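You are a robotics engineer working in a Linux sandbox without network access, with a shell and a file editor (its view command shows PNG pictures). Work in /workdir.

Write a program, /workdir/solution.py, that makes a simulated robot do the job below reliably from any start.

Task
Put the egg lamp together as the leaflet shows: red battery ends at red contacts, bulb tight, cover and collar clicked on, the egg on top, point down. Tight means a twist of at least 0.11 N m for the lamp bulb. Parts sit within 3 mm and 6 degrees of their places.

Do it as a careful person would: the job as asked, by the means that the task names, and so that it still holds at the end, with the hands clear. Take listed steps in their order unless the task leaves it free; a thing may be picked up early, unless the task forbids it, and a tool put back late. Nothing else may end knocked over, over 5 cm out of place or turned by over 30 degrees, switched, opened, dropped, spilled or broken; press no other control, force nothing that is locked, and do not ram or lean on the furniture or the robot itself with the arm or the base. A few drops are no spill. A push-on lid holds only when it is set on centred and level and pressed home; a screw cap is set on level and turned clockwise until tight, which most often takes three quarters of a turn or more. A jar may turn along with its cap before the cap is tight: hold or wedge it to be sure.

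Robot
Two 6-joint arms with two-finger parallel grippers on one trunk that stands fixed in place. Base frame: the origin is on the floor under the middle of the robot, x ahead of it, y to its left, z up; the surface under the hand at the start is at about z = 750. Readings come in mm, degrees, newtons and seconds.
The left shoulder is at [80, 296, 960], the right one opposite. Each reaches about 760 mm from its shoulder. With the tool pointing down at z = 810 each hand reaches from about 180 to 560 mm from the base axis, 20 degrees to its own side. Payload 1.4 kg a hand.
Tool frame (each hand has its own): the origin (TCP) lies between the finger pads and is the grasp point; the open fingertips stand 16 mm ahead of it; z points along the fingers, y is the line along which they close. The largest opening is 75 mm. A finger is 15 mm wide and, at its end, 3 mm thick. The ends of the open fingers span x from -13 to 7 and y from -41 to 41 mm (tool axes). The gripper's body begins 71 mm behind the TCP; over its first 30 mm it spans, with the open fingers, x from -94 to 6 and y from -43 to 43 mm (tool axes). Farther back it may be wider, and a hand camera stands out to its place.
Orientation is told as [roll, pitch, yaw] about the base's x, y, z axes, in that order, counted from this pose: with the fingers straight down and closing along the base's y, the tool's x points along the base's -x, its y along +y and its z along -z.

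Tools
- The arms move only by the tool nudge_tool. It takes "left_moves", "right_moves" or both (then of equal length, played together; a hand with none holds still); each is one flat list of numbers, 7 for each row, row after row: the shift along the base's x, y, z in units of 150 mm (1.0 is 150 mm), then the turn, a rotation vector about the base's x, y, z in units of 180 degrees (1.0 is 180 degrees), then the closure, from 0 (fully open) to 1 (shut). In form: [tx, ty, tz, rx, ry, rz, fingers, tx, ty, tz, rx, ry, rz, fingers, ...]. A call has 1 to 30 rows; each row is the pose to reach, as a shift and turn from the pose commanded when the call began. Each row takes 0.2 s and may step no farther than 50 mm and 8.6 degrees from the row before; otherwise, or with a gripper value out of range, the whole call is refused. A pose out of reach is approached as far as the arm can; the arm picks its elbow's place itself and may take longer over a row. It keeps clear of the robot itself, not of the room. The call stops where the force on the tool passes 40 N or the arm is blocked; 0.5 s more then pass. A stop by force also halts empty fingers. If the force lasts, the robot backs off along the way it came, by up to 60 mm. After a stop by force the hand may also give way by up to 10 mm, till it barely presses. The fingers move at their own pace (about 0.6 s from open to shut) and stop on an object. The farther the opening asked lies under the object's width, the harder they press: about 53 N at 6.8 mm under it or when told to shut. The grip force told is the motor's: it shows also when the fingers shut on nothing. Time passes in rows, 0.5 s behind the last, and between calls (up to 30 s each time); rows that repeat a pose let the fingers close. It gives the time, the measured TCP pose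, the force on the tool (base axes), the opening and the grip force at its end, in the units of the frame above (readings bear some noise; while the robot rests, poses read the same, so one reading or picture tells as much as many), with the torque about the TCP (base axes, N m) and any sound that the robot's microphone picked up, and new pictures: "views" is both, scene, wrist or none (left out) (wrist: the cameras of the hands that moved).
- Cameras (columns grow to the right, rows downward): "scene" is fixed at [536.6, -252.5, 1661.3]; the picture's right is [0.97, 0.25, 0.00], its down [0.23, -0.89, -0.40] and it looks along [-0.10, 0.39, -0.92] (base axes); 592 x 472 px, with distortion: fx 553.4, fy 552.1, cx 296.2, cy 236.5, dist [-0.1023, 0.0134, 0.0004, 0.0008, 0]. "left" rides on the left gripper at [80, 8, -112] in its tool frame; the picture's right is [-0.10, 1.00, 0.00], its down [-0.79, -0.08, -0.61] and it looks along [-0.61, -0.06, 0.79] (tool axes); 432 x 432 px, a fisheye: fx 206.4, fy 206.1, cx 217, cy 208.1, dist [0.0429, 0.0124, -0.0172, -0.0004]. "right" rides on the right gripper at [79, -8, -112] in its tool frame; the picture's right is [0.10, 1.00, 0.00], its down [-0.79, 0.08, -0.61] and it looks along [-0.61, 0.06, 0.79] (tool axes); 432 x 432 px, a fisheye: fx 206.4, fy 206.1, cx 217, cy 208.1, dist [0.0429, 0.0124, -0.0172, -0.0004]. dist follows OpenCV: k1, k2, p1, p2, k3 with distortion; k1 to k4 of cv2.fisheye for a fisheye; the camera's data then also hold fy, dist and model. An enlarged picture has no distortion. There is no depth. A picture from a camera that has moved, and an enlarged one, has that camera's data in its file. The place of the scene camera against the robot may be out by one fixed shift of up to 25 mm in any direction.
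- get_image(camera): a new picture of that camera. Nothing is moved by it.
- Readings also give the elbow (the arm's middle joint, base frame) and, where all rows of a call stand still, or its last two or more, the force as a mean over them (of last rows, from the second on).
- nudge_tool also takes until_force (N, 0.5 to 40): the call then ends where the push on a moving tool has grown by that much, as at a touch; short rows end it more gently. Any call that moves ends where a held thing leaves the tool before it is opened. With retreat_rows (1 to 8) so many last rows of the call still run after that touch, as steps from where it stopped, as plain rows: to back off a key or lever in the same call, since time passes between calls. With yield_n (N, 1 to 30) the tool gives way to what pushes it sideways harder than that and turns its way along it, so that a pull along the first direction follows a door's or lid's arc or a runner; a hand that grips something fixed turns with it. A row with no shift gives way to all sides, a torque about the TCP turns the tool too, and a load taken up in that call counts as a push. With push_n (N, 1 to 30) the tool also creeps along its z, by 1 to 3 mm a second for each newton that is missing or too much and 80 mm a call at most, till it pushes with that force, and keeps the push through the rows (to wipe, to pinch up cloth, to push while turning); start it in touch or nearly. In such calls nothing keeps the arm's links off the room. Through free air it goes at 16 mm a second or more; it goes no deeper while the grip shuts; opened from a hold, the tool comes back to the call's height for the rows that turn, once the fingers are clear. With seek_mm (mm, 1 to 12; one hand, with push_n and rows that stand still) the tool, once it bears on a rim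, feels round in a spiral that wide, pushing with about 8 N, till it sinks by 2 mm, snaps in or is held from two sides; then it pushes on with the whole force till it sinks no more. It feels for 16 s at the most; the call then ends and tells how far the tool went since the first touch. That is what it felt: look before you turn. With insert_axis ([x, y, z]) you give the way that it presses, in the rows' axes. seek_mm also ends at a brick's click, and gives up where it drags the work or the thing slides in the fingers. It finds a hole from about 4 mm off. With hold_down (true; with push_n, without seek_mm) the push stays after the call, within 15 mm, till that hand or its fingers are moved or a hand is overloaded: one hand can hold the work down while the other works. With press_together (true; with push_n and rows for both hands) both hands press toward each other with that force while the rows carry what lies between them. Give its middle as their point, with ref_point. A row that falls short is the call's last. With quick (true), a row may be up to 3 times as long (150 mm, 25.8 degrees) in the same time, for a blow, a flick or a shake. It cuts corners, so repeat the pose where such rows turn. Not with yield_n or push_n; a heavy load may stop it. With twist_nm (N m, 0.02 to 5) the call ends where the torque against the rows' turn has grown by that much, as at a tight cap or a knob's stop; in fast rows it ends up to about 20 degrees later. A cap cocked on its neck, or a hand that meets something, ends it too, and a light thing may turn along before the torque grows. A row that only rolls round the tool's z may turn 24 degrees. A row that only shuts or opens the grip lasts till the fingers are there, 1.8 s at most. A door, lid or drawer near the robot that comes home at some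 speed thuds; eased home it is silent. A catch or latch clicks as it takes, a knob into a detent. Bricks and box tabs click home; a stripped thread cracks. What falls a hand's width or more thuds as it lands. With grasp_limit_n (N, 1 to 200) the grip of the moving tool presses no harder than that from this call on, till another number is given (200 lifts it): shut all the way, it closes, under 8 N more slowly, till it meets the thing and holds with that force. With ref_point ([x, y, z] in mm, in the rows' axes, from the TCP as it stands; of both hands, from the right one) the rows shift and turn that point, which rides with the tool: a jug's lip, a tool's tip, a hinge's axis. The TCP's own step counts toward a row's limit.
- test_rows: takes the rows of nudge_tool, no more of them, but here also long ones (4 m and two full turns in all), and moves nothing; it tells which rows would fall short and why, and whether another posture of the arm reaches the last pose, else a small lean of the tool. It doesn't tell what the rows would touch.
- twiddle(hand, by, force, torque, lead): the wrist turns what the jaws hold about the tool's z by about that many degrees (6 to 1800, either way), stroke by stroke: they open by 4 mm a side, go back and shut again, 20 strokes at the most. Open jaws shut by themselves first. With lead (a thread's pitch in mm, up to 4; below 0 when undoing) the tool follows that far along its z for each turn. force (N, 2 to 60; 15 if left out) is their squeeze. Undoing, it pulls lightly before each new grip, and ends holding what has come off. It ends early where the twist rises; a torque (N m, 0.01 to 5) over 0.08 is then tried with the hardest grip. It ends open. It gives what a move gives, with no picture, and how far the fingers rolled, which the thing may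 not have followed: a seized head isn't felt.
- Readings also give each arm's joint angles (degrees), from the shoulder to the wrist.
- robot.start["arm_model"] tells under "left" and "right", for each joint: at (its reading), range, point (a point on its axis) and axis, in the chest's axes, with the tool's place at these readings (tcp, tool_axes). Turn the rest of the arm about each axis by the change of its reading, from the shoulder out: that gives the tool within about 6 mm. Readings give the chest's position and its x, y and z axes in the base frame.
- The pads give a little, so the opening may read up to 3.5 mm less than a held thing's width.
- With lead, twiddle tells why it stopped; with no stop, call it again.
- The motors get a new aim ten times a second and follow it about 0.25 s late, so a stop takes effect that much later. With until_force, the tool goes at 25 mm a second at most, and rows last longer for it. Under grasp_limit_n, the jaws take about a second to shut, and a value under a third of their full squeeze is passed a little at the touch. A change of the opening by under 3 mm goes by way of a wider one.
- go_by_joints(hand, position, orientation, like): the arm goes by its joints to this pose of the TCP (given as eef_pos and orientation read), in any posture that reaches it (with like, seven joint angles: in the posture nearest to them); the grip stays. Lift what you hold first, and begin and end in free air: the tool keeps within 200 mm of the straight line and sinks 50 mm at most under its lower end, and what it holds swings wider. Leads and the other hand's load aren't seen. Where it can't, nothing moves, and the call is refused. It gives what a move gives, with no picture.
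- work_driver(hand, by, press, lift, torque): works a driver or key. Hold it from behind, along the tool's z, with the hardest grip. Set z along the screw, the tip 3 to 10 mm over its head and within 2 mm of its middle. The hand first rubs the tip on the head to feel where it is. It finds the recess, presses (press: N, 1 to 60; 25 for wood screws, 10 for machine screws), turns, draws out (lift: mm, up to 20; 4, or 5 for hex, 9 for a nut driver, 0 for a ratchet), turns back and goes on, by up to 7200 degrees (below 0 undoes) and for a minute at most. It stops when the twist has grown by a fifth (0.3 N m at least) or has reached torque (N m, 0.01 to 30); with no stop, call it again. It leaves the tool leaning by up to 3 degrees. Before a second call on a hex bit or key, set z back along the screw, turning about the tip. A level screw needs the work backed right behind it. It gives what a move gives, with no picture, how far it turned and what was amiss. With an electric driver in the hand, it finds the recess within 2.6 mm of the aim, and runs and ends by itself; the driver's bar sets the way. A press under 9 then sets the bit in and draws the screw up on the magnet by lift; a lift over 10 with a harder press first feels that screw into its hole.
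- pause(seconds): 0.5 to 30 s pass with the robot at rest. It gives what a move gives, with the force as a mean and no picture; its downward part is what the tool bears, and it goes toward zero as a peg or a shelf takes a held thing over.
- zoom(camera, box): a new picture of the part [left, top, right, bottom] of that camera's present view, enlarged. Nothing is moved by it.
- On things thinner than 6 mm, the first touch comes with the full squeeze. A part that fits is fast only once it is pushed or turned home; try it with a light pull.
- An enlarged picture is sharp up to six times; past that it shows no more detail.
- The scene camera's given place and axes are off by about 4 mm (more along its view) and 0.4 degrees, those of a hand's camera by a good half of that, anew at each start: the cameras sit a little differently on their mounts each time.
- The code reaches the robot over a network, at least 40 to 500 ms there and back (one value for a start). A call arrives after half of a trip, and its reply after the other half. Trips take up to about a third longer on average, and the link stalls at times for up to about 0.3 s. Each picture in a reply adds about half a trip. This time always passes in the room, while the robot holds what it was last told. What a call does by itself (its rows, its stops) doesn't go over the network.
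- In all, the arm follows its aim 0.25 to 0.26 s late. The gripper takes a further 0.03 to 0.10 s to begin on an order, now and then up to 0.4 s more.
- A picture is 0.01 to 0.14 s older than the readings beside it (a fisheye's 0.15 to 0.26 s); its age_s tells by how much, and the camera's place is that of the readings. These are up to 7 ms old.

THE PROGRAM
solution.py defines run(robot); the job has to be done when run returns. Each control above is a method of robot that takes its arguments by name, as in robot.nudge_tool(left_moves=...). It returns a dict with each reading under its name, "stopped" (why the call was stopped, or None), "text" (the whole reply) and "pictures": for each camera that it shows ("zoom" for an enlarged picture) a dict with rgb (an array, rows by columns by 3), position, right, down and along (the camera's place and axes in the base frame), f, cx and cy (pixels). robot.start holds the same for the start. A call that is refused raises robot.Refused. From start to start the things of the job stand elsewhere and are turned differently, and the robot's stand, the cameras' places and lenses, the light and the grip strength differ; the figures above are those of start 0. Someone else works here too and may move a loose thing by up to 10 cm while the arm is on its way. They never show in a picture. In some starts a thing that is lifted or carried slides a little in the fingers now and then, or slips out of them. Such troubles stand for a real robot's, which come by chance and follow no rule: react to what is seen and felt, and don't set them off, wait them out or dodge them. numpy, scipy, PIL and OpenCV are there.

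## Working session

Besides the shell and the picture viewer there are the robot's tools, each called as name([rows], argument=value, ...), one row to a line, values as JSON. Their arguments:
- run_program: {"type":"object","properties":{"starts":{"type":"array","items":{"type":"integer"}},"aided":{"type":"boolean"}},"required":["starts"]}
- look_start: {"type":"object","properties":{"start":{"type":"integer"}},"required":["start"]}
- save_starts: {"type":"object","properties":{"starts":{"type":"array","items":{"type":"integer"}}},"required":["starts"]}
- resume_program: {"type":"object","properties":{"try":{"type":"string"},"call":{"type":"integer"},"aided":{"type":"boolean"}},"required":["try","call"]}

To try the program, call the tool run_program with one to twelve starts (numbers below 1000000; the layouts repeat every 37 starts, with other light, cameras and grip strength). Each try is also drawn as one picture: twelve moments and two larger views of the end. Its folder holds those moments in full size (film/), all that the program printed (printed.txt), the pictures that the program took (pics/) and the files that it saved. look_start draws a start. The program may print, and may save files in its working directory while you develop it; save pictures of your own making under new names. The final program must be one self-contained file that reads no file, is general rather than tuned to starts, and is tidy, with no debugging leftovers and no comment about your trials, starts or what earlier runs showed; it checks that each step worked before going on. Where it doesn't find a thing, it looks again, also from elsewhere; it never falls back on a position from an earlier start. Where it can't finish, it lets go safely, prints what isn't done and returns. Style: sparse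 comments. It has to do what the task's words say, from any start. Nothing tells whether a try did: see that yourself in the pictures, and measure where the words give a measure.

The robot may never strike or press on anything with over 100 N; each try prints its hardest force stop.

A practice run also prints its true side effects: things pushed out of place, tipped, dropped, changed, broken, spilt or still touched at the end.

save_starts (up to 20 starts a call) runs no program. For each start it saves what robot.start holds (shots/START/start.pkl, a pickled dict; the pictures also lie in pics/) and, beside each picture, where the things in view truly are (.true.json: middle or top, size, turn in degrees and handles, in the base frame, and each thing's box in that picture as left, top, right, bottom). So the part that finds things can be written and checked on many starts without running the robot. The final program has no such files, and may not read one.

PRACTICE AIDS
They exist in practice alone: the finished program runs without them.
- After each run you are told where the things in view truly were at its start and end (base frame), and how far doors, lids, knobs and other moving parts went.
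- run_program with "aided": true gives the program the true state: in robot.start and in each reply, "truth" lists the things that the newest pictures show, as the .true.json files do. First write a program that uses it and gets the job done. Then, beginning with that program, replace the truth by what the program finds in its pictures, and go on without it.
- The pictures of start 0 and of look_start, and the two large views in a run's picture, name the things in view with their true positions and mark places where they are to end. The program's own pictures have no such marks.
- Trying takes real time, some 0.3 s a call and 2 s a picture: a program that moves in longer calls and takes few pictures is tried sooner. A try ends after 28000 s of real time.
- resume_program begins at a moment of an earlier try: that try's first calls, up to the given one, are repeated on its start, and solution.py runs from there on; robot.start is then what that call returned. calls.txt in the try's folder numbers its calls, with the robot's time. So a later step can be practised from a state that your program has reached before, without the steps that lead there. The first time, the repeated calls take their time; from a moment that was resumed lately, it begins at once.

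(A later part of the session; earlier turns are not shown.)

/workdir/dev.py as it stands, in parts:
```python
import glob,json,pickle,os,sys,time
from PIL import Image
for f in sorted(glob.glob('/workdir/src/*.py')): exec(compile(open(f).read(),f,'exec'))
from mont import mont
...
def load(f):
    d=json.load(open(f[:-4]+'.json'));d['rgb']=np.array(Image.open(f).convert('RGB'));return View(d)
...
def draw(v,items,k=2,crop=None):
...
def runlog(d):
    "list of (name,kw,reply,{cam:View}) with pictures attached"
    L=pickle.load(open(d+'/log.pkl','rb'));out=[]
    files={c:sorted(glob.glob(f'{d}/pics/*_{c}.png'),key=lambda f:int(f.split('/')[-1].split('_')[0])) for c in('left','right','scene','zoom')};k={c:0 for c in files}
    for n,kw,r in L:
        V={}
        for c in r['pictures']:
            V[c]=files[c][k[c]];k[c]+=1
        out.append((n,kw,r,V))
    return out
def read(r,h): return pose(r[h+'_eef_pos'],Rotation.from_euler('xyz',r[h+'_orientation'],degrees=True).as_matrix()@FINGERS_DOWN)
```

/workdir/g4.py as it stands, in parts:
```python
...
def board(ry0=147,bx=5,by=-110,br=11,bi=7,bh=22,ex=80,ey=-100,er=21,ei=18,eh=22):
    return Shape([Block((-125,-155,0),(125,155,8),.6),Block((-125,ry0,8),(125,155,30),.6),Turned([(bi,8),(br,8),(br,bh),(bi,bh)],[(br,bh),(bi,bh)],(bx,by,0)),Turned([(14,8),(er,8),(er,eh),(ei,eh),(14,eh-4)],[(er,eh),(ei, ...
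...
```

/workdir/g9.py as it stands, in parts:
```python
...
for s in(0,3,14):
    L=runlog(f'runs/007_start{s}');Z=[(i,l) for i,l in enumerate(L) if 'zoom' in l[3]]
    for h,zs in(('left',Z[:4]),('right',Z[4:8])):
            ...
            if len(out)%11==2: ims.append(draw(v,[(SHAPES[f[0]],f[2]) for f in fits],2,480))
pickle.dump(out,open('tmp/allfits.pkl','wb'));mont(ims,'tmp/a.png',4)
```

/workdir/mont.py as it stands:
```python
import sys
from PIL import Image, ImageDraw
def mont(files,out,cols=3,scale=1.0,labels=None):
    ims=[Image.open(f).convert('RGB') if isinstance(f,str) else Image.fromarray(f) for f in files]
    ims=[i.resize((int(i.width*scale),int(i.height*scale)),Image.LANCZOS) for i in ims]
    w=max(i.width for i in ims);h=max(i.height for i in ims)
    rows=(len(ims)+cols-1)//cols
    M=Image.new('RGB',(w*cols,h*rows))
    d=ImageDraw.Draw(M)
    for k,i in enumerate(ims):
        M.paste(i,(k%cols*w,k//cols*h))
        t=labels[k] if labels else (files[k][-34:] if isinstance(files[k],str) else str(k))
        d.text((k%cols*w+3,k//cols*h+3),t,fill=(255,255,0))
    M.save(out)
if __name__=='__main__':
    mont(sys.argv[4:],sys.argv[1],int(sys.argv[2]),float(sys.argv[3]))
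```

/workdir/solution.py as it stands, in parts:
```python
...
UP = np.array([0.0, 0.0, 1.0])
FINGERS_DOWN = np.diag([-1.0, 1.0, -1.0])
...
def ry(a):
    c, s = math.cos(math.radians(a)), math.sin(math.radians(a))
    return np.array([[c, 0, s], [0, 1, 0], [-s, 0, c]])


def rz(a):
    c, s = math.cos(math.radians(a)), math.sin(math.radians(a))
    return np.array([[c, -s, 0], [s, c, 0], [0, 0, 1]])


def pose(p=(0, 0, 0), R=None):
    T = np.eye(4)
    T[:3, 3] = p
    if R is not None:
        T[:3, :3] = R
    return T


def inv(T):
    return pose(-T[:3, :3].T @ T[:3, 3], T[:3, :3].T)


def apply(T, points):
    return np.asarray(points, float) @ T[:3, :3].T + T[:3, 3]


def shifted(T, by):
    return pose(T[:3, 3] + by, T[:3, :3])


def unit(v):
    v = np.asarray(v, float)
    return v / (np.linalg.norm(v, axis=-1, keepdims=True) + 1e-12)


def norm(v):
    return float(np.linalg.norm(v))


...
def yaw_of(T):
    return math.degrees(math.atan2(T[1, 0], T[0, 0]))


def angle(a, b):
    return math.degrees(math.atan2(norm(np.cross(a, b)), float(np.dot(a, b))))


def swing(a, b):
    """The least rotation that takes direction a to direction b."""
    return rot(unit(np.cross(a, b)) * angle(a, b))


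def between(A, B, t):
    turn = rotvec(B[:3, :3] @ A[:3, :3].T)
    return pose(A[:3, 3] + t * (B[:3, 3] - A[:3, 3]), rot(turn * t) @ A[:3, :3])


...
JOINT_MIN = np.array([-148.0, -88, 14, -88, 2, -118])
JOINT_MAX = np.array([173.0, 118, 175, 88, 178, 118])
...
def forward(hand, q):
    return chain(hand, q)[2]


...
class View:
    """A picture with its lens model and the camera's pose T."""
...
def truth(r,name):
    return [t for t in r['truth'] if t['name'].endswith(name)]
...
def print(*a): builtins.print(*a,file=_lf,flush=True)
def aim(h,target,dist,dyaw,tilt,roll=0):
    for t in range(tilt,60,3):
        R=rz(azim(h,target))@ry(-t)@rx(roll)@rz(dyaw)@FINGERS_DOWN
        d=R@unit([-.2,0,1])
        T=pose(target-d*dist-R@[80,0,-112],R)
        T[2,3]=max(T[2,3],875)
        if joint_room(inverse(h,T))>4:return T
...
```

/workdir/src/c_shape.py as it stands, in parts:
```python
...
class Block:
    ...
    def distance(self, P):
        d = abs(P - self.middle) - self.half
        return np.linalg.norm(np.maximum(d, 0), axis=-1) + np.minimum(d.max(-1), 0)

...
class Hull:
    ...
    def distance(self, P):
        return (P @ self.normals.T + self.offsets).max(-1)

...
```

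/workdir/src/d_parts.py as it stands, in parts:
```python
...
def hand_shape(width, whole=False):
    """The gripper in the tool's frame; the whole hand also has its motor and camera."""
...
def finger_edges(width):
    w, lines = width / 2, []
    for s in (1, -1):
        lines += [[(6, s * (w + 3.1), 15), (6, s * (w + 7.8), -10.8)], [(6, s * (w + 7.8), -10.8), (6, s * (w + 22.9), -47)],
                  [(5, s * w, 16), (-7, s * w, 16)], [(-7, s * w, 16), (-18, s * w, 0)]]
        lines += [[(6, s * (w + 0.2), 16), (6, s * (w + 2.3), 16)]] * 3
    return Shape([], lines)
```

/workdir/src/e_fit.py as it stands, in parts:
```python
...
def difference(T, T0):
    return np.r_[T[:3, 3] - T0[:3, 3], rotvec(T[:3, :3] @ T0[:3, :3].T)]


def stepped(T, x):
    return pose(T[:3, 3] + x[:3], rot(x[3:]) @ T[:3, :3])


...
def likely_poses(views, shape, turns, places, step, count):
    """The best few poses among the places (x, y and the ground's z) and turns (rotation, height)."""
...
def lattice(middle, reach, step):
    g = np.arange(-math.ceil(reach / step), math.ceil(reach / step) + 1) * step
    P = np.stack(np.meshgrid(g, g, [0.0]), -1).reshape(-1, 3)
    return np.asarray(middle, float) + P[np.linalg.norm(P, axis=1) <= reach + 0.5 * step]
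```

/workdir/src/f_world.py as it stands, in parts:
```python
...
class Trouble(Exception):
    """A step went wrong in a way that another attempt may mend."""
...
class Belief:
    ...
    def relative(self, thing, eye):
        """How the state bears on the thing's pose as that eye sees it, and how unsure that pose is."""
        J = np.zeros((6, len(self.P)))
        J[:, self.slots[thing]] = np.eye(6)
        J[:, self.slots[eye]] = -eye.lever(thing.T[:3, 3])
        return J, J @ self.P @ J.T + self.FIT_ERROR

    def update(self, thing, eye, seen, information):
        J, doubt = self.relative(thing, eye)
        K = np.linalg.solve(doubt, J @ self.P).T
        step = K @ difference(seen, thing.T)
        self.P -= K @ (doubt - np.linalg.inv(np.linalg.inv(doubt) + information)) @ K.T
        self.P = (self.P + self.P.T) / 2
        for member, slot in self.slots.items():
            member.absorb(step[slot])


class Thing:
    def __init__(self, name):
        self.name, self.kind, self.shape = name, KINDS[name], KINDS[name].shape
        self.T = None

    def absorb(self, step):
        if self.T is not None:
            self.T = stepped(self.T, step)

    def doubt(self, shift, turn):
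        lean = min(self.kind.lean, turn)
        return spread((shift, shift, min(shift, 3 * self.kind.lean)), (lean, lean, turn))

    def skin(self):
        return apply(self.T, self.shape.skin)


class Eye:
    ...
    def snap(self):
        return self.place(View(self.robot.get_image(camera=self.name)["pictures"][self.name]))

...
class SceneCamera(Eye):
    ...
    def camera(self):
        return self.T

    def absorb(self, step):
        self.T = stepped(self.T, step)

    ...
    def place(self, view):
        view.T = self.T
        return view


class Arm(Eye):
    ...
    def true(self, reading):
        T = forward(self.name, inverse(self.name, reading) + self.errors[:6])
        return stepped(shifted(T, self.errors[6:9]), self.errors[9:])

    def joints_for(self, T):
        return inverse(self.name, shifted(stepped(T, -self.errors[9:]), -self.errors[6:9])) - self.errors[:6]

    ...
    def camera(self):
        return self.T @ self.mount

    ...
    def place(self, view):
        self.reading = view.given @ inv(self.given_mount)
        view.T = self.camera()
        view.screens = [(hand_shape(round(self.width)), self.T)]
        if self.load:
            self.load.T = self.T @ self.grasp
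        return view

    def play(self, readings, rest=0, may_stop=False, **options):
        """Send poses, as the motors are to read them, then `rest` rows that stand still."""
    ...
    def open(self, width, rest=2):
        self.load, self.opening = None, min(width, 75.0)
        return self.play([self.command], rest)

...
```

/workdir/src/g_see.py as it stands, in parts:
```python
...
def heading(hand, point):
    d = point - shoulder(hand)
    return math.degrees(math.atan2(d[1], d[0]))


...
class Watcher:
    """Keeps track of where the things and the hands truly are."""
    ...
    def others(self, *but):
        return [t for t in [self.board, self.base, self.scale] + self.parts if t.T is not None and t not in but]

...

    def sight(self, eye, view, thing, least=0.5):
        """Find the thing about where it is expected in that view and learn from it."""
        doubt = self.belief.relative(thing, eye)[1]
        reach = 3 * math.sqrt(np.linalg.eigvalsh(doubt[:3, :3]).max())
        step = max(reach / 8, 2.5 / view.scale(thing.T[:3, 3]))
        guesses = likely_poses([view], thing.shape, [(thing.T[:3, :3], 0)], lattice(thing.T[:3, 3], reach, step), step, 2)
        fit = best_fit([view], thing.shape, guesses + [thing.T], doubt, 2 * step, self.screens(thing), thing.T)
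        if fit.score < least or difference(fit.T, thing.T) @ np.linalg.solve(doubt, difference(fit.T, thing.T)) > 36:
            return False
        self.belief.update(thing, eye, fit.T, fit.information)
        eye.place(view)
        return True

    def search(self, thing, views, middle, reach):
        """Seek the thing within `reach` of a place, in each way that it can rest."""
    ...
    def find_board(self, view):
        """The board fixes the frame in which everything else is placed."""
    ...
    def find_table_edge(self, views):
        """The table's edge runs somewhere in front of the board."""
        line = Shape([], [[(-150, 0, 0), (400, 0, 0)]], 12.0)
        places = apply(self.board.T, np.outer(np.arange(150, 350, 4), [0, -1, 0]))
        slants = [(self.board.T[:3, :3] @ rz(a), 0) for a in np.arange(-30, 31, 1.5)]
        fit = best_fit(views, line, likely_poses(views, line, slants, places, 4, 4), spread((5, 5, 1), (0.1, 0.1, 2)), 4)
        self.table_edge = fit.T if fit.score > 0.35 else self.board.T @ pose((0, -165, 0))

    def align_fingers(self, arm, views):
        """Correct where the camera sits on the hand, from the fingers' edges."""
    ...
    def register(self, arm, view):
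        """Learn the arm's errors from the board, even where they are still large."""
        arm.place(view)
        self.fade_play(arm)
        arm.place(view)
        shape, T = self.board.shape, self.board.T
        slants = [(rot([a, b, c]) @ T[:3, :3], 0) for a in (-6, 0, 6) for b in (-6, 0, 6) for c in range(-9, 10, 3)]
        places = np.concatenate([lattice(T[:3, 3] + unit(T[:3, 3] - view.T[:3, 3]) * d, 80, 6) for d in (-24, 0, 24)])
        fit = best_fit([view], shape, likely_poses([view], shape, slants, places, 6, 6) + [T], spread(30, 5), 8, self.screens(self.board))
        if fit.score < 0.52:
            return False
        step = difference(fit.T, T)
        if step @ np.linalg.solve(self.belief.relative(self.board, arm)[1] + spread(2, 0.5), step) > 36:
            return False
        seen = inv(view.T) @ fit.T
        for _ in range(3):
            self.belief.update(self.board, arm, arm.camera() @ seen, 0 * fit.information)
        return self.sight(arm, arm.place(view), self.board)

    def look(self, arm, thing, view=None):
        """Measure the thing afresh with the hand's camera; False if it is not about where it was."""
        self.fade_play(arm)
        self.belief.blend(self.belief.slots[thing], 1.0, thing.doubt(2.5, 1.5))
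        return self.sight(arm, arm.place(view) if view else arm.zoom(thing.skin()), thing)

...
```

```bash
cd /workdir; cat > src/h_plan.py <<'E'


# ---------------------------------------------------------------- planning grips and ways

# `point` of the thing comes to lie at `pad` of the tool, with the fingertips no lower than `floor`.
Grip = namedtuple("Grip", "width point pad floor force spins", defaults=(range(0, 360, 10),))
GRIPS = {
    "battery": [Grip(26, (0, 0, 0), (-0.5, 0, 10), -99, 30)],
    "cover": [Grip(11.6, (0, 0, 18), (-2, 0, 8), 10.5, 200, (90, 270)), Grip(40.6, (0, 0, 18), (-2, 0, 8), 10.5, 200, (0, 180))],
    "bulb": [Grip(30, (0, 0, 10), (0, 0, 6), -99, 15)],
    "chimney": [Grip(54, (0, 0, 24), (-3, 0, 5), -99, 30)],
    "lens": [Grip(47, (0, 0, 6), (-1, 0, 11.5), 1.5, 25)],
    "collar": [Grip(56, (0, 0, 3), (-2, 0, 8), -7, 25)],
    "egg": [Grip(45, (0, 0, 3), (-3, 0, 6), -99, 10)],
}
BOSS_GRIP = Grip(47.4, SOCKET + 34 * UP, (-1, 0, 10), PLATE + 2.5, 200)
POST_GRIPS = [Grip(3, (BAY_X + x, y, 34), (-0.5, 0, 11), PLATE + 2.5, 200) for x in (-17.1, 17.1) for y in (-37.3, 37.3)]
RISE = {"battery": 30, "cover": 32, "bulb": 20, "chimney": 27, "lens": 19, "collar": 19, "egg": 20, "base": 0}

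Stand = namedtuple("Stand", "cost hold opening")
Transfer = namedtuple("Transfer", "cost arm grip pick")


def hold_pose(grip, lean, spin):
    """The tool's pose in the frame of the thing that it holds."""
    R = rz(spin) @ ry(-lean) @ FINGERS_DOWN
    p = grip.point - R @ grip.pad
    lowest = p[2] + min(R[2] @ corner for corner in ((6, 0, 16), (-7, 0, 16), (-28, 0, -11)))
    return pose(p + UP * max(0.0, grip.floor - lowest), R)


def backed(T, by):
    return shifted(T, -by * T[:3, 2])


def stand_off(thing, hold):
    """How far the tool must draw back for its fingertips to be clear of the thing."""
    skin = apply(inv(hold), thing.shape.skin)
    return 24 - skin[(abs(skin[:, 0]) < 20) & (abs(skin[:, 1]) < 45), 2].min(initial=0)


def tilt_of(tool):
    return math.degrees(math.acos(np.clip(-tool[2, 2], -1, 1)))


class Planner(Watcher):
    """Chooses grips and free ways among the things."""

    def gap(self, points, *ignored):
        """The least distance from the points to the table and the things, up to 30 mm."""
        least = min(30.0, points[:, 2].min() - TABLE)
        for thing in self.others(*ignored):
            local = apply(inv(thing.T), points)
            local = local[thing.shape.bounds.distance(local) < least]
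            if len(local):
                least = min(least, thing.shape.distance(local).min())
        return least

    def best_stand(self, arm, thing, T, grip, holds, bound=99.0):
        """The best of the holds for taking or leaving the thing at pose T, if any is feasible."""
        ranked = []
        for hold in holds:
            tool = T @ hold
            if tilt_of(tool) < 85 and arm.room(tool) > 3:
                away = [tool, shifted(tool, RISE[thing.name] * UP), backed(tool, stand_off(thing, hold))]
                room = min(arm.room(P) for P in away)
                slope = math.degrees(math.asin(tool[2, 1]))
                cost = ((tilt_of(tool) - 10) / 18) ** 2 + (slope / 15) ** 2 + (max(0, 25 - room) / 15) ** 2
                if room > 3:
                    ranked.append((cost + (arm.joints_for(tool)[5] / 120) ** 2, hold, away))
        best, was = Stand(bound, None, None), thing.T
        thing.T = T
        for cost, hold, (tool, risen, drawn) in sorted(ranked, key=lambda r: r[0]):
            if cost >= best.cost:
                break
            for opening in (min(75, round(grip.width + 18)), round(grip.width + 6)):
                skin = hand_shape(opening, True).skin
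                gap = self.gap(np.concatenate([apply(P, skin) for P in (tool, between(tool, drawn, 0.3), drawn)]))
                if gap > 1.0 and cost + (max(0, 8 - gap) / 4) ** 2 < best.cost:
                    best = Stand(cost + (max(0, 8 - gap) / 4) ** 2, hold, opening)
        thing.T = was
        return best if best.hold is not None else None

    def transfer(self, thing, source, goal, arms, leans=range(-130, 131, 10)):
        """The best way for one of the arms to carry the thing between two poses in one grip."""
        best = Transfer(99.0, None, None, None)
        for arm in arms:
            for grip in GRIPS[thing.name]:
                for lean in sorted(leans, key=lambda a: abs(a - 10)):
                    holds = [hold_pose(grip, lean, spin) for spin in grip.spins]
                    pick = self.best_stand(arm, thing, source, grip, holds, best.cost)
                    leave = pick and self.best_stand(arm, thing, goal, grip, holds, best.cost - pick.cost)
                    if leave:
                        best = Transfer(pick.cost + leave.cost, arm, grip, pick)
        return best

    def raised(self, arm, T, level):
        """The tool lifted to a level, and drawn in or tipped where it doesn't reach so high."""
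        T = shifted(T, UP * max(0.0, level - T[2, 3]))
        out = rz(heading(arm.name, T[:3, 3]))
        for _ in range(30):
            q = arm.joints_for(T)
            if min(q[2], q[2] + arm.errors[2]) < JOINT_MIN[2]:
                T = shifted(T, -8 * out[:, 0])
            elif abs(q[3]) > JOINT_MAX[3]:
                T = stepped(T, np.r_[0, 0, 0, -2 * np.sign(q[3]) * out[:, 1]])
        return T

    def free_way(self, arm, goal, step):
        """Readings along the lowest way to the goal that keeps clear of everything."""
        skin = hand_shape(round(arm.width if arm.load else max(arm.width, arm.opening)), True).skin
        if arm.load:
            skin = np.r_[skin, apply(arm.grasp, arm.load.shape.skin)]
        ends = [(T, self.gap(apply(T, skin), arm.load)) for T in (arm.aim, goal)]
        for level in np.arange(min(arm.aim[2, 3], goal[2, 3]) - 1, max(goal[2, 3], 1020), 15):
            corners = [arm.aim, self.raised(arm, arm.aim, level), self.raised(arm, goal, level), goal]
            legs = [arm.swing(A, B, step) for A, B in zip(corners, corners[1:])]
            way = [reading for leg in legs for reading in leg + leg[-1:] * (len(leg) > 1)]
            probes = (arm.true(P) for A, B in zip(corners, corners[1:]) for P in arm.swing(A, B, 12))
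            if all(self.gap(apply(P, skin), arm.load) >= min([20] + [gap - 1.5 + 0.2 * norm(P[:2, 3] - T[:2, 3]) for T, gap in ends])
                   for P in probes):
                break
        return way

    def travel(self, arm, goal, rest=3):
        return arm.play(self.free_way(arm, goal, 22 if arm.load else 38), rest)

    def viewpoint(self, arm, target, distance, spin=0, tilt=0):
        """A high tool pose whose camera sees the target above the fingers."""
        for tilt in range(tilt, 70, 3):
            R = rz(heading(arm.name, target)) @ ry(-tilt) @ rz(spin) @ FINGERS_DOWN
            T = pose(target - distance * R @ unit([-0.2, 0, 1]) - R @ arm.mount[:3, 3], R)
            T[2, 3] = max(T[2, 3], TABLE + 165)
            while self.gap(apply(T, hand_shape(75, True).skin), arm.load) < 30:
                T[2, 3] += 20
            if arm.room(T) > 4:
                break
        return T
E
cat > src/i_job.py <<'E'


# ---------------------------------------------------------------- the job

PARKED = {"left": np.array([-30.0, -3, 108, 70, 90, -50]), "right": np.array([-25.0, -3, 108, 70, 90, -50])}


class Lost(Trouble):
    def __init__(self, thing):
        super().__init__("the %s is not where it was" % thing.name)
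        self.thing = thing


class Job(Planner):

    def park(self, arm):
        goal = arm.true(forward(arm.name, PARKED[arm.name]))
        if norm(difference(goal, arm.aim)) > 15:
            self.travel(arm, goal, 0)

    def use(self, arm):
        self.park(self.left if arm is self.right else self.right)

    def calibrate(self, arm):
        """Look at the board from several postures; returns the views that could be placed."""
        middle, beside = self.board.T[:3, 3], apply(self.board.T, (130, -70, 0))
        if arm is self.left:
            stops = [(middle, 330, 0, 0), (middle, 270, 70, 0), (middle, 300, 0, 25), (middle, 270, -70, 0)]
        else:
            stops = [(middle, 330, 0, 0), (middle, 270, -70, 0), (beside, 300, 0, 25), (beside, 270, 60, 0)]
        stops += [(middle, 350, 35, 10), (middle, 350, -35, 10), (middle, 280, 0, 0)]
        self.use(arm)
        waiting, placed, fingers, aligned = [View(self.robot.start["pictures"][arm.name])], [], [], False
        for i, stop in enumerate(stops):
            if i > 3 and len(placed) > 3:
                break
            self.travel(arm, self.viewpoint(arm, *stop), 4)
            waiting.append(arm.snap())
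            if not aligned or i < 2:
                fingers.append(arm.zoom(apply(arm.T, finger_edges(75).skin) [[0, 1, 14, 15]]))
                aligned = i > 0 and self.align_fingers(arm, fingers)
            if aligned:
                placed += [view for view in waiting if self.register(arm, view) and (self.base.T is None or self.sight(arm, view, self.base) or True)]
                waiting = []
        if len(placed) < 3:
            raise Trouble("the %s hand's camera does not find the board" % arm.name)
        return placed[-4:]

    def survey(self):
        for arm in (self.left, self.right):
            self.park(arm)
        view = self.scene.snap()
        if not self.find_board(view):
            raise Trouble("the board is not in sight")
        middle = self.board.T[:3, 3]
        self.search(self.base, [view], middle, 480)
        views = self.calibrate(self.left)
        near = self.calibrate(self.right) + [self.scene.place(view)]
        self.find_table_edge(near)
        self.search(self.scale, near[-3:], apply(self.board.T, (450, -50, 0)), 220)
        for part in self.parts:
            self.search(part, views + near, middle, 380)
E
cat > exp/harness.py <<'E'


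import pickle, time, builtins, traceback
np.set_printoptions(precision=1,suppress=True,linewidth=220)
_lf=open(globals().get('OUT','out.txt'),'w');_t0=time.time();DRAW=globals().get('DRAW')
def log(*a): builtins.print(*a,file=_lf,flush=True)
class Rec:
    def __init__(s,robot):
        global RB;RB=s
        s.robot=robot;s.log=[];s.Refused=robot.Refused;s.start=robot.start;s.truth={};s.n=-1;s.job=None
        s.add('start',{},robot.start);s.board=s.truth.get('board')
    def add(s,name,kw,r):
        s.n+=1
        d={k:v for k,v in r.items() if k!='pictures'}
        d['pictures']={c:{k:(v if k!='rgb' else cv2.imencode('.png',np.asarray(v,np.uint8))[1]) for k,v in p.items()} for c,p in r.get('pictures',{}).items()}
        if DRAW is None:
            with open('log.pkl','ab') as f:pickle.dump((name,kw,d),f)
        new={}
        for t in r.get('truth') or []: new.setdefault({'white duck egg':'egg','boiled egg':'x'}.get(t['name'],t['name'].split()[-1]),[]).append(t)
        if r.get('pictures'): s.truth.update(new)
    def __getattr__(s,name):
        def f(**kw):
            r=getattr(s.robot,name)(**kw);s.add(name,kw,r)
            if name in('twiddle','pause'): log(s.n,name,kw,extra(r))
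            return r
        return f
def extra(r):
    return ' | '.join(l for l in r['text'].split('\n') if not l.startswith(('left_','right_','chest','clock','left joints','right joints')) and l.strip())
def told(th,T=None):
    "believed minus true centre, true tilt and yaw"
    J=RB.job;T=th.T if T is None else T
    if not RB.board or th.name not in RB.truth or T is None or J.board.T is None:return ''
    b=RB.board[0];A=pose(b['centre'][:2]+[750],rz(b['yaw']))@inv(J.board.T);T=A@T
    p=T[:3,3]+UP*{'base':24.5,'board':15,'scale':9}.get(th.name,0);t=min(RB.truth[th.name],key=lambda t:norm(p-t['centre']))
    return f"|err {p-t['centre']} tilt {angle(T[:3,2],UP):.1f} true {t['centre']} t{t['tilt']} y{t['yaw']}"
def patch(cls,name,after):
    old=getattr(cls,name)
    def f(*a,**k):
        r=old(*a,**k);after(r,*a,**k);return r
    setattr(cls,name,f)
_refine=refine;FITS=[]
def refine(views,shape,T,doubt,slack,screens=(),expected=None):
    f=_refine(views,shape,T,doubt,slack,screens,expected);FITS.append((f,views,shape,screens,T if expected is None else expected,[(v.T,v.screens) for v in views]));return f
def fits(tag):
    if not FITS:return 'nofit'
    f,views,shape,screens,T,st=max(FITS,key=lambda f:f[0].score);sc=sorted((round(g[0].score,2) for g in FITS),reverse=True)[:3];FITS.clear()
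    if DRAW: DRAW(RB.n,tag+f' {f.score:.2f}',views,st,shape,f.T,screens)
    return f'{sc} d{difference(f.T,T)}'
def on_play(r,arm,readings,rest=0,may_stop=False,**k):
    log(RB.n,f"t{r['clock']:.0f}/{time.time()-_t0:.0f}",arm.name[0],len(readings),'at',arm.T[:3,3],'q',arm.joints_for(arm.T).round().astype(int),'lag',difference(arm.reading,readings[-1]),'F',arm.force,'w',arm.width,r[arm.name+'_gripper_force'],k or '',extra(r)[:300])
patch(Arm,'play',on_play)
patch(Watcher,'sight',lambda r,s,eye,view,th,*a,**k:log('  ',RB.n,'sight',eye.name,th.name,r,fits('sight '+th.name),told(th)))
patch(Watcher,'search',lambda r,s,th,*a,**k:log('  ',RB.n,'search',th.name,r,fits('search '+th.name),told(th)))
patch(Watcher,'look_at_load',lambda r,s,arm,*a,**k:log('  ',RB.n,'load',r,fits('load'),'in hand',arm.grasp[:3,3],(arm.grasp[:3,2]*57.3),told(arm.load) if arm.load else ''))
patch(Watcher,'align_fingers',lambda r,s,arm,*a:log('  ',RB.n,'fingers',arm.name,r,fits('fingers')))
patch(Watcher,'find_table_edge',lambda r,s,*a:log('  ',RB.n,'edge',fits('edge'),yaw_of(s.table_edge),s.table_edge[:2,3].sum()))
patch(Watcher,'register',lambda r,s,arm,v:log('  ',RB.n,'register',r,fits('reg'),arm.errors))
patch(Planner,'transfer',lambda r,s,th,*a,**k:log('   transfer',th.name,round(r.cost,2),r.arm and (r.arm.name,r.grip.width,round(r.pick.cost,2),'lean',round(tilt_of(r.pick.hold)),r.pick.opening)))
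_init=Watcher.__init__
def _i(s,*a):RB.job=s;_init(s,*a)
Watcher.__init__=_i
_run=globals().get('run')
def run(robot):
    rb=Rec(robot)
    try: (globals().get('experiment') or _run)(rb)
    except Exception: log(traceback.format_exc());builtins.print(traceback.format_exc()[-600:])
    log('END',RB.n,round(time.time()-_t0))
E
cat > exp/e5.py <<'E'
def experiment(robot):
    j=Job(robot);j.survey()
    for t in j.others(): log(t.name,told(t))
E
cat > mk.sh <<'E'
#!/bin/sh
# mk.sh [exp]  -> solution.py with harness ; mk.sh final -> clean
cd /workdir
if [ "$1" = final ]; then cat src/*.py > solution.py; else cat src/*.py exp/harness.py ${1:+exp/$1.py} > solution.py; fi
python3 -m py_compile solution.py
E
chmod +x mk.sh
cat > replay.py <<'E'
"""replay.py rundir [code=own|new[:exp]] [calls a-b,..]: rerun the program on logged replies, drawing fits to tmp/a.png"""
import sys,pickle,glob,copy,numpy as np,cv2
from mont import mont
def readlog(d):
    L=[];f=open(d+'/log.pkl','rb')
    while 1:
        try:n,kw,r=pickle.load(f)
        except EOFError:return L
        for p in r['pictures'].values():p['rgb']=cv2.imdecode(p['rgb'],1)
        L.append((n,kw,r))
class Done(BaseException):pass
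class Fake:
    class Refused(Exception):pass
    def __init__(s,L,last):s.L=L;s.i=0;s.start=L[0][2];s.last=last
    def __getattr__(s,name):
        def f(**kw):
            s.i+=1
            if s.i>=len(s.L) or s.i>s.last or s.L[s.i][0]!=name:raise Done(s.i,name)
            return s.L[s.i][2]
        return f
def replay(d,code='own',want=(),last=9999,out='tmp/out.txt',crop=400,tag=None):
    import dev
    ims=[];labs=[]
    def DRAW(n,t,views,st,shape,T,screens):
        if n in want and (tag is None or any(x in t for x in tag.split(','))):
            for v,(vT,sc) in list(zip(views,st))[::-1][:3]:
                v=copy.copy(v);v.T=vT;v.screens=sc;ims.append(dev.draw(v,[(shape,T,screens)],2 if v.dist is None else 4,crop));labs.append(f'{d[-8:]} {n} {t}')
    src=open(d+'/solution.py').read() if code=='own' else ''.join(open(f).read() for f in sorted(glob.glob('src/*.py'))+['exp/harness.py']+[f'exp/{e}.py' for e in code.split(':')[1:]])
    open('tmp/replayed.py','w').write(src)
    G=dict(OUT=out,DRAW=DRAW);exec(compile(src,'tmp/replayed.py','exec'),G)
    try:G['run'](Fake(readlog(d),last))
    except Done as e:print('stopped',e)
    return G,ims,labs
if __name__=='__main__':
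    want=[i for r in (sys.argv[3].split(',') if len(sys.argv)>3 else []) for i in range(int(r.split('-')[0]),int(r.split('-')[-1])+1)]
    G,ims,labs=replay(sys.argv[1],sys.argv[2] if len(sys.argv)>2 else 'own',want,max(want or [9999]),tag=sys.argv[4] if len(sys.argv)>4 else None)
    if ims:mont(ims[:20],'tmp/a.png',min(5,len(ims)),1 if len(ims)<=10 else .85,labs)
E
sed -i 's/^def rough(v,sh,T.*/def rough(v,sh,T,reach=35,yaws=(0,),prior=None,top=6,tilts=((0,0),)):/' dev.py; sed -i 's/^from PIL import Image/from PIL import Image\nfrom scipy import optimize/' dev.py
cat > t2.py <<'E'
# dry run of the survey on run 007's pictures
import sys,glob,dev
from replay import *
s=sys.argv[1];L=dev.runlog(f'runs/007_start{s}')
def rep(l):
    r=dict(l[2]);r['pictures']={c:{**l[2]['pictures'][c],'rgb':dev.load(f).rgb} for c,f in l[3].items()};return r
Z=[l for l in L if 'zoom' in l[3]];Q={'scene':[L[-1]],'left':[[l for l in L if 'left' in l[3]][i] for i in(1,4,8,7)],'right':[[l for l in L if 'right' in l[3]][i] for i in(1,4,14,16)]}
class R:
    Refused=Exception;start=rep(L[0])
    def nudge_tool(s,**k):return {**L[1][2],'pictures':{}}
    def get_image(s,camera):return rep(Q[camera].pop(0))
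    def zoom(s,camera,box):print(box);return rep(Z[0 if camera=='left' else 4])
G=dict(OUT='tmp/out.txt',DRAW=lambda *a:0);exec(open('solution.py').read(),G);G['run'](R())
E
./mk.sh e5; export OMP_NUM_THREADS=1; time python3 t2.py 14; grep -v ' lag ' tmp/out.txt
```

```text
[134, 107, 302, 275]
[134, 107, 302, 275]
[131, 108, 297, 274]
[131, 108, 297, 274]
   3 sight scene board True [0.89, 0.88] d[-0.   0.1 -0.2  0.1  0.2  0. ] |err [ 0. -0.  0.] tilt 0.0 true [460.0, 99.0, 765.0] t0 y-45.0
   3 search base True [0.73] d[-1.  -2.2  1.2  0.  -0.   0.1] |err [-1.1  0.8  0.5] tilt 0.0 true [646.0, -102.0, 774.0] t0 y-160.0
   9 fingers left True [0.87] d[ 2.5 -1.7 -2.3 -0.   0.   0. ]
   9 sight left board True [0.77, 0.77] d[-2.3  1.3 -1.4 -0.8 -0.3  0.8] |err [0. 0. 0.] tilt 0.0 true [460.0, 99.0, 765.0] t0 y-45.0
   9 register True nofit [  0.3  -0.9   0.7   0.9   0.6  -0.4 -13.4  -0.3   1.1  -0.   -0.    0.    0.   -0.   -0. ]
   9 sight left base False [0.25] d[-0.5 -0.8 -0.   0.   0.  -0.5] |err [-1.1  0.8  0.5] tilt 0.0 true [646.0, -102.0, 774.0] t0 y-160.0
   9 sight left board True [0.89, 0.89] d[-3.6 -1.1  4.4  0.2  0.   0.3] |err [0. 0. 0.] tilt 0.0 true [460.0, 99.0, 765.0] t0 y-45.0
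   9 register True nofit [  0.5   0.7  -1.7   1.5   0.4  -0.5 -20.2   5.7  -1.2  -0.1   0.1  -0.1  -0.    0.   -0.1]
   9 sight left base True [0.67, 0.67] d[ 1.2 -2.5  1.  -0.2 -0.   0.1] |err [ 0.2 -1.6  0.5] tilt 0.0 true [646.0, -102.0, 774.0] t0 y-160.0
   9 sight left board True [0.9, 0.9] d[-0.  0.  0. -0. -0. -0.] |err [0. 0. 0.] tilt 0.0 true [460.0, 99.0, 765.0] t0 y-45.0
   9 register True nofit [  0.1   1.3  -0.8   0.2   0.3  -0.7 -23.3   5.7   6.4  -0.6   0.9   0.3   0.    0.    0.1]
   9 sight left base True [0.74, 0.73] d[-0.6  3.   0.3 -0.1 -0.1 -0. ] |err [-0.4  0.6  0.5] tilt 0.0 true [646.0, -102.0, 774.0] t0 y-160.0
   11 sight left board True [0.88, 0.88] d[ 1.2  0.9  1.3 -0.1  0.4  0.3] |err [0. 0. 0.] tilt 0.0 true [460.0, 99.0, 765.0] t0 y-45.0
   11 register True nofit [  0.2   1.    0.1  -0.6   0.5  -0.8 -23.3   4.7   8.2  -0.9  -0.5  -0.8   0.   -0.2  -0.2]
   11 sight left base True [0.65, 0.65] d[-0.5 -0.7  1.2 -0.2 -0.1  0. ] |err [-0.7 -0.1  0.5] tilt 0.0 true [646.0, -102.0, 774.0] t0 y-160.0
   13 sight left board True [0.87, 0.87] d[-0.  0. -0. -0. -0. -0.] |err [ 0. -0.  0.] tilt 0.0 true [460.0, 99.0, 765.0] t0 y-45.0
   13 register True nofit [  0.2   1.   -0.   -0.4   0.3  -0.7 -23.1   6.1   6.9  -0.7   1.8  -0.1  -0.3  -0.1   0.3]
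   13 sight left base True [0.78] d[ 0.4 -0.5  2.6 -0.3 -0.2  0.3] |err [ 0.4 -0.5  0.5] tilt 0.0 true [646.0, -102.0, 774.0] t0 y-160.0
   20 fingers right True [0.86] d[ 2.9  1.  -0.9  0.   0.  -0. ]
   20 sight right board True [0.76, 0.76, 0.65] d[-2.3  1.5 10.5  2.4 -1.5  0.5] |err [ 0. -0.  0.] tilt 0.0 true [460.0, 99.0, 765.0] t0 y-45.0
   20 register True nofit [ 0.2  0.1  0.9  1.8  0.8  0.8 -9.9  6.2  4.8 -0.   0.   0.  -0.  -0.  -0. ]
   20 sight right base True [0.66, 0.66, 0.66] d[ 0.9  0.4  4.1 -0.4 -0.6  0.2] |err [ 0.8 -0.5  0.5] tilt 0.0 true [646.0, -102.0, 774.0] t0 y-160.0
   20 sight right board True [0.73, 0.73, 0.73] d[ 0. -0. -0.  0.  0.  0.] |err [ 0. -0.  0.] tilt 0.0 true [460.0, 99.0, 765.0] t0 y-45.0
   20 register True nofit [ 0.6  1.7 -2.9  4.3 -0.1  1.2 -8.7 -3.1 -2.6 -0.3 -0.1  0.  -0.   0.   0. ]
   20 sight right base True [0.62, 0.62] d[ 0.8  0.6 -2.4  0.3  0.4  0.2] |err [ 1.  -0.5  0.5] tilt 0.0 true [646.0, -102.0, 774.0] t0 y-160.0
   20 sight right board True [0.81, 0.81] d[ 0.  0. -0. -0. -0.  0.] |err [0. 0. 0.] tilt 0.0 true [460.0, 99.0, 765.0] t0 y-45.0
   20 register True nofit [  0.6   1.7  -2.8   4.1   0.2   1.3 -10.5  -3.3  -1.6  -0.1  -2.2  -0.2  -0.2   0.1  -0.1]
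   20 sight right base True [0.82] d[-0.3  0.6 -0.5  0.   0.  -0.1] |err [ 0.7 -0.3  0.5] tilt 0.0 true [646.0, -102.0, 774.0] t0 y-160.0
   22 register False [0.0] d[0. 0. 0. 0. 0. 0.] [  0.6   1.7  -2.8   4.2   0.2   1.3 -10.2  -3.2  -2.1  -0.   -0.    0.   -0.    0.   -0. ]
   24 sight right board True [0.63, 0.63, 0.63] d[  7.3 -14.4  14.   -0.3   0.7   0.1] |err [ 0. -0.  0.] tilt 0.0 true [460.0, 99.0, 765.0] t0 y-45.0
   24 register True nofit [ 0.7  0.7 -2.9  5.1  0.2  1.4 -8.5 -1.2 -9.9 -0.5  1.1  0.9  0.2 -0.4 -0.1]
   24 sight right base True [0.63, 0.63] d[ 1.2  0.9  0.2 -0.1  0.1  0.2] |err [ 0.9 -0.3  0.5] tilt 0.0 true [646.0, -102.0, 774.0] t0 y-160.0
   24 edge [0.85] d[-0.4 -0.3 -3.   0.   0.  -0.1] -45.0683260080023 238.55914731222703
   24 search scale True [0.93] d[ 2.2 -1.9  0.1  0.  -0.1 -0. ] |err [-0.9 -0.5  0. ] tilt 0.0 true [778.0, -240.0, 759.0] t0 y-45.0
   24 search collar True [0.77] d[ 2.6 -1.   0.2  0.1  1.6 -5.2] |err [0.5 0.  0.2] tilt 1.6 true [472.0, 38.0, 769.0] t0 y-110.0
   24 search battery True [0.73] d[ 1.2  1.   1.4  0.1  0.1 -5. ] |err [1.2 0.1 0.4] tilt 90.2 true [320.0, 72.0, 774.0] t11 y-45.0
   24 search battery True [0.76] d[-0.4 -0.8  1.2 -0.1 -0.2 -4.8] |err [ 0.6 -0.7  0.2] tilt 89.8 true [363.0, 115.0, 774.0] t11 y-45.0
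   24 search lens True [0.72] d[  0.2   2.4   2.2  -1.4  -1.1 -16.3] |err [1.2 0.4 2.1] tilt 1.7 true [283.0, 181.0, 761.0] t0 y-76.0
   24 search cover True [0.77] d[ 1.8 -0.5  0.7  1.2 -0.7  7.2] |err [ 0.9 -0.5  0.7] tilt 1.4 true [491.0, 179.0, 784.0] t0 y-68.0
   24 search chimney True [0.77] d[-0.7  1.7 -0.5 -0.5 -0.1  0.3] |err [ 0.3 -0.3 -0.5] tilt 0.5 true [554.0, 101.0, 797.0] t0 y131.0
   24 search egg True [0.82, 0.62, 0.62] d[ 0.3  0.5 -0.2  5.7  6.2 12.1] |err [ 0.3  0.5 -0.2] tilt 68.1 true [550.0, -186.0, 772.0] t76 y100.0
   24 search bulb True [0.59, 0.41, 0.4] d[ 0.2 -1.9 -5.3 -0.9 -0.6 -8.2] |err [ 1.1  0.1 -0.4] tilt 1.1 true [367.0, -39.0, 776.0] t0 y144.0
board |err [-0. -0.  0.] tilt 0.0 true [460.0, 99.0, 765.0] t0 y-45.0
base |err [ 0.9 -0.3  0.5] tilt 0.0 true [646.0, -102.0, 774.0] t0 y-160.0
scale |err [-0.9 -0.5  0. ] tilt 0.0 true [778.0, -240.0, 759.0] t0 y-45.0
collar |err [0.5 0.  0.2] tilt 1.6 true [472.0, 38.0, 769.0] t0 y-110.0
battery |err [1.2 0.1 0.4] tilt 90.2 true [320.0, 72.0, 774.0] t11 y-45.0
battery |err [ 0.6 -0.7  0.2] tilt 89.8 true [363.0, 115.0, 774.0] t11 y-45.0
lens |err [1.2 0.4 2.1] tilt 1.7 true [283.0, 181.0, 761.0] t0 y-76.0
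cover |err [ 0.9 -0.5  0.7] tilt 1.4 true [491.0, 179.0, 784.0] t0 y-68.0
chimney |err [ 0.3 -0.3 -0.5] tilt 0.5 true [554.0, 101.0, 797.0] t0 y131.0
egg |err [ 0.3  0.5 -0.2] tilt 68.1 true [550.0, -186.0, 772.0] t76 y100.0
bulb |err [ 1.1  0.1 -0.4] tilt 1.1 true [367.0, -39.0, 776.0] t0 y144.0
END 24 93
real	1m33.091s
user	1m30.626s
sys	0m3.334s
```

```bash
cd /workdir; python3 - <<'E'
s=open('src/f_world.py').read()
a=s.index("    def update(self");b=s.index("class Thing")
s=s[:a]+'''    def update(self, thing, eye, fit):
        J, doubt = self.relative(thing, eye)
        K = np.linalg.solve(doubt, J @ self.P).T
        self.P -= K @ (doubt - np.linalg.inv(np.linalg.inv(doubt) + fit.information)) @ K.T
        self.P = (self.P + self.P.T) / 2
        seen = inv(eye.camera()) @ fit.T
        for _ in range(3 if norm(difference(fit.T, thing.T)) > 5 else 1):
            step = K @ difference(eye.camera() @ seen, thing.T)
            for member, slot in self.slots.items():
                member.absorb(step[slot])


'''+s[b:]
open('src/f_world.py','w').write(s)
s=open('src/g_see.py').read()
s=s.replace("def sight(self, eye, view, thing, least=0.5):","def sight(self, eye, view, thing, guesses=()):")
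s=s.replace("        guesses = likely_poses([view], thing.shape, [(thing.T[:3, :3], 0)], lattice(thing.T[:3, 3], reach, step), step, 2)\n","        guesses = guesses or likely_poses([view], thing.shape, [(thing.T[:3, :3], 0)], lattice(thing.T[:3, 3], reach, step), step, 2)\n")
s=s.replace("doubt, 2 * step, self.screens(thing), thing.T)","doubt, min(2 * step, 6), self.screens(thing), thing.T)")
s=s.replace("fit.score < least or","fit.score < 0.5 or").replace("self.belief.update(thing, eye, fit.T, fit.information)","self.belief.update(thing, eye, fit)")
a=s.index("        if fit.score < 0.52:");b=s.index("    def look(self")
s=s[:a]+'''        return fit.score > 0.5 and self.sight(arm, view, self.board, [fit.T])

'''+s[b:]
open('src/g_see.py','w').write(s)
E
./mk.sh e5; export OMP_NUM_THREADS=1; (python3 -m cProfile -s cumtime t2.py 0 | head -45 | tail -36| cut -c1-110); grep -v ' lag ' tmp/out.txt | grep -E 'register|search|edge' | cut -c1-150
```

```text
    562/1    0.021    0.000   72.416   72.416 {built-in method builtins.exec}
        1    0.000    0.000   72.416   72.416 t2.py:1(<module>)
        1    0.000    0.000   71.722   71.722 <string>:1348(run)
        1    0.004    0.004   71.700   71.700 <string>:1353(experiment)
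        1    0.000    0.000   71.692   71.692 <string>:1272(survey)
    55/45    0.001    0.000   69.394    1.542 <string>:1323(f)
       35    0.105    0.003   64.366    1.839 <string>:692(likely_poses)
      837    5.922    0.007   46.484    0.056 <string>:675(edge_match)
       10    0.014    0.001   44.125    4.413 <string>:1007(search)
    40153   18.552    0.000   30.407    0.001 <string>:177(project)
        2    0.000    0.000   25.253   12.627 <string>:1247(calibrate)
       10    0.001    0.000   23.399    2.340 <string>:1054(register)
      878    0.513    0.001   17.677    0.020 <string>:665(paint_match)
      870    0.018    0.000   17.156    0.020 {built-in method builtins.sum}
     2492    0.219    0.000   17.138    0.007 <string>:670(<genexpr>)
    11503    0.237    0.000   16.964    0.001 <string>:386(edges)
   619159   15.737    0.000   15.737    0.000 {method 'reduce' of 'numpy.ufunc' objects}
   564651    5.665    0.000   12.449    0.000 _linalg.py:2623(norm)
   160759    1.370    0.000    9.131    0.000 <string>:255(edges)
       45    0.000    0.000    6.751    0.150 <string>:709(best_fit)
       87    0.001    0.000    6.750    0.078 <string>:1327(refine)
       87    0.107    0.001    6.750    0.078 <string>:643(refine)
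    47081    0.033    0.000    4.516    0.000 {method 'mean' of 'numpy.ndarray' objects}
    47168    0.278    0.000    4.484    0.000 _methods.py:117(_mean)
    26602    0.020    0.000    4.480    0.000 {method 'sum' of 'numpy.ndarray' objects}
    26602    0.010    0.000    4.460    0.000 _methods.py:49(_sum)
    29738    0.249    0.000    4.431    0.000 <string>:356(edges)
   123137    1.347    0.000    4.398    0.000 numeric.py:1556(cross)
    14252    0.114    0.000    4.012    0.000 <string>:516(sample)
     1749    1.365    0.001    3.616    0.002 <string>:606(edge_offsets)
   129651    1.043    0.000    3.337    0.000 <string>:225(segment)
    14252    3.293    0.000    3.293    0.000 {remap}
     7907    0.567    0.000    3.064    0.000 <string>:335(silhouette)
    12026    0.303    0.000    3.061    0.000 <string>:380(hides)
   369435    0.734    0.000    2.762    0.000 numeric.py:1482(moveaxis)
   335086    0.793    0.000    2.302    0.000 <string>:61(unit)
   3 search base True [0.79] d[-2.5 -1.7  0.6  0.  -0.  -3.5] |err [0.7 2.7 0.5] tilt 0.0 true [619.0, -14.0, 774.0] t0 y12.0
   9 register True nofit [ 0.5 -0.4  0.2  0.8  1.7 -1.3 -5.  -4.5  2.8 -0.  -0.   0.   0.  -0.  -0. ]
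   9 register True nofit [  0.5   0.6  -1.7   1.7   1.7  -1.3 -10.4  -3.2  -1.6  -0.2   0.3  -0.1   0.   -0.    0. ]
   9 register True nofit [  0.5   0.6   0.6  -0.8   1.7  -1.4 -13.1  -2.9   8.8  -0.6   0.3   0.   -0.    0.1  -0.1]
   11 register True nofit [  0.5   0.5   0.4  -0.4   1.7  -1.4 -12.4  -3.1   6.7  -0.4  -0.3  -0.6   0.   -0.   -0.1]
   13 register True nofit [  0.5   0.5   0.5  -0.5   1.8  -1.4 -12.6  -3.    7.   -0.2   0.4  -0.6   0.   -0.    0.1]
   20 register True nofit [ -0.2  -2.5  -0.8  -3.4  -0.9   4.5 -31.9   3.4 -14.8  -0.1   0.   -0.    0.   -0.   -0. ]
   20 register True nofit [ -0.3   1.7  -5.6  -2.6  -1.2   4.5 -43.8  -9.1 -13.3   0.    0.1  -0.4  -0.1  -0.    0. ]
   20 register True nofit [ -0.5   1.2  -5.6  -2.   -1.    4.4 -42.7  -6.1 -16.8   0.8  -1.    0.   -0.2  -0.1  -0.1]
   22 register True nofit [ -0.2   0.6  -5.8  -1.   -0.9   4.6 -39.2  -4.3 -21.3  -1.5   1.    0.    0.1   0.2   0.2]
   24 register True nofit [ -0.7   0.3  -5.8  -1.   -1.1   4.2 -42.3  -2.7 -23.5  -0.2   0.5   0.6   0.1  -0.1  -0. ]
   24 edge [0.85] d[-0.2 -0.  -2.6  0.1  0.1 -0.2] -44.83769679080713 171.60033894402858
   24 search scale True [0.91] d[-2.3  1.3 -1.4 -0.1  0.   0.3] |err [1.8 1.8 0. ] tilt 0.0 true [707.0, -240.0, 759.0] t0 y-45.0
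   24 search collar True [0.82] d[-0.   1.9  0.5 -0.1  1.3 -3.9] |err [ 0.1 -0.   0.5] tilt 1.3 true [455.0, 70.0, 769.0] t0 y-43.0
   24 search battery True [0.78] d[-0.8  0.1  1.5 -0.   0.  -2.6] |err [ 1.2 -1.1  0.5] tilt 90.0 true [302.0, 141.0, 774.0] t11 y-43.0
   24 search battery True [0.73] d[ 2.5  0.4  1.9 -0.  -0.  -2.9] |err [ 1.5 -0.8  0.9] tilt 90.0 true [261.0, 97.0, 774.0] t11 y-43.0
   24 search lens True [0.76] d[-1.9  0.5  1.4  0.5  1.2 -7.5] |err [-0.  -0.5  1.4] tilt 1.3 true [406.0, 205.0, 769.0] t0 y-117.0
   24 search cover True [0.79] d[-0.1 -3.6  6.4 -4.9 -5.  -3.1] |err [-0.3 -0.7  1.4] tilt 7.0 true [325.0, 260.0, 781.0] t8 y-49.0
   24 search chimney True [0.72] d[ 2.4  0.3 -1.2 -1.2  0.7  4.7] |err [ 0.3 -0.6 -1.2] tilt 1.4 true [482.0, 169.0, 797.0] t0 y32.0
   24 search egg True [0.74] d[ 1.  -1.9  1.  -2.2  1.6 -4.8] |err [1.3 0.  1. ] tilt 2.7 true [365.0, -34.0, 789.0] t0 y70.0
   24 search bulb True [0.76] d[ 0.4  1.1 -0.1 -0.6 -0.1  4.4] |err [ 1.5 -1.   0.4] tilt 0.6 true [355.0, 58.0, 784.0] t0 y56.0
```

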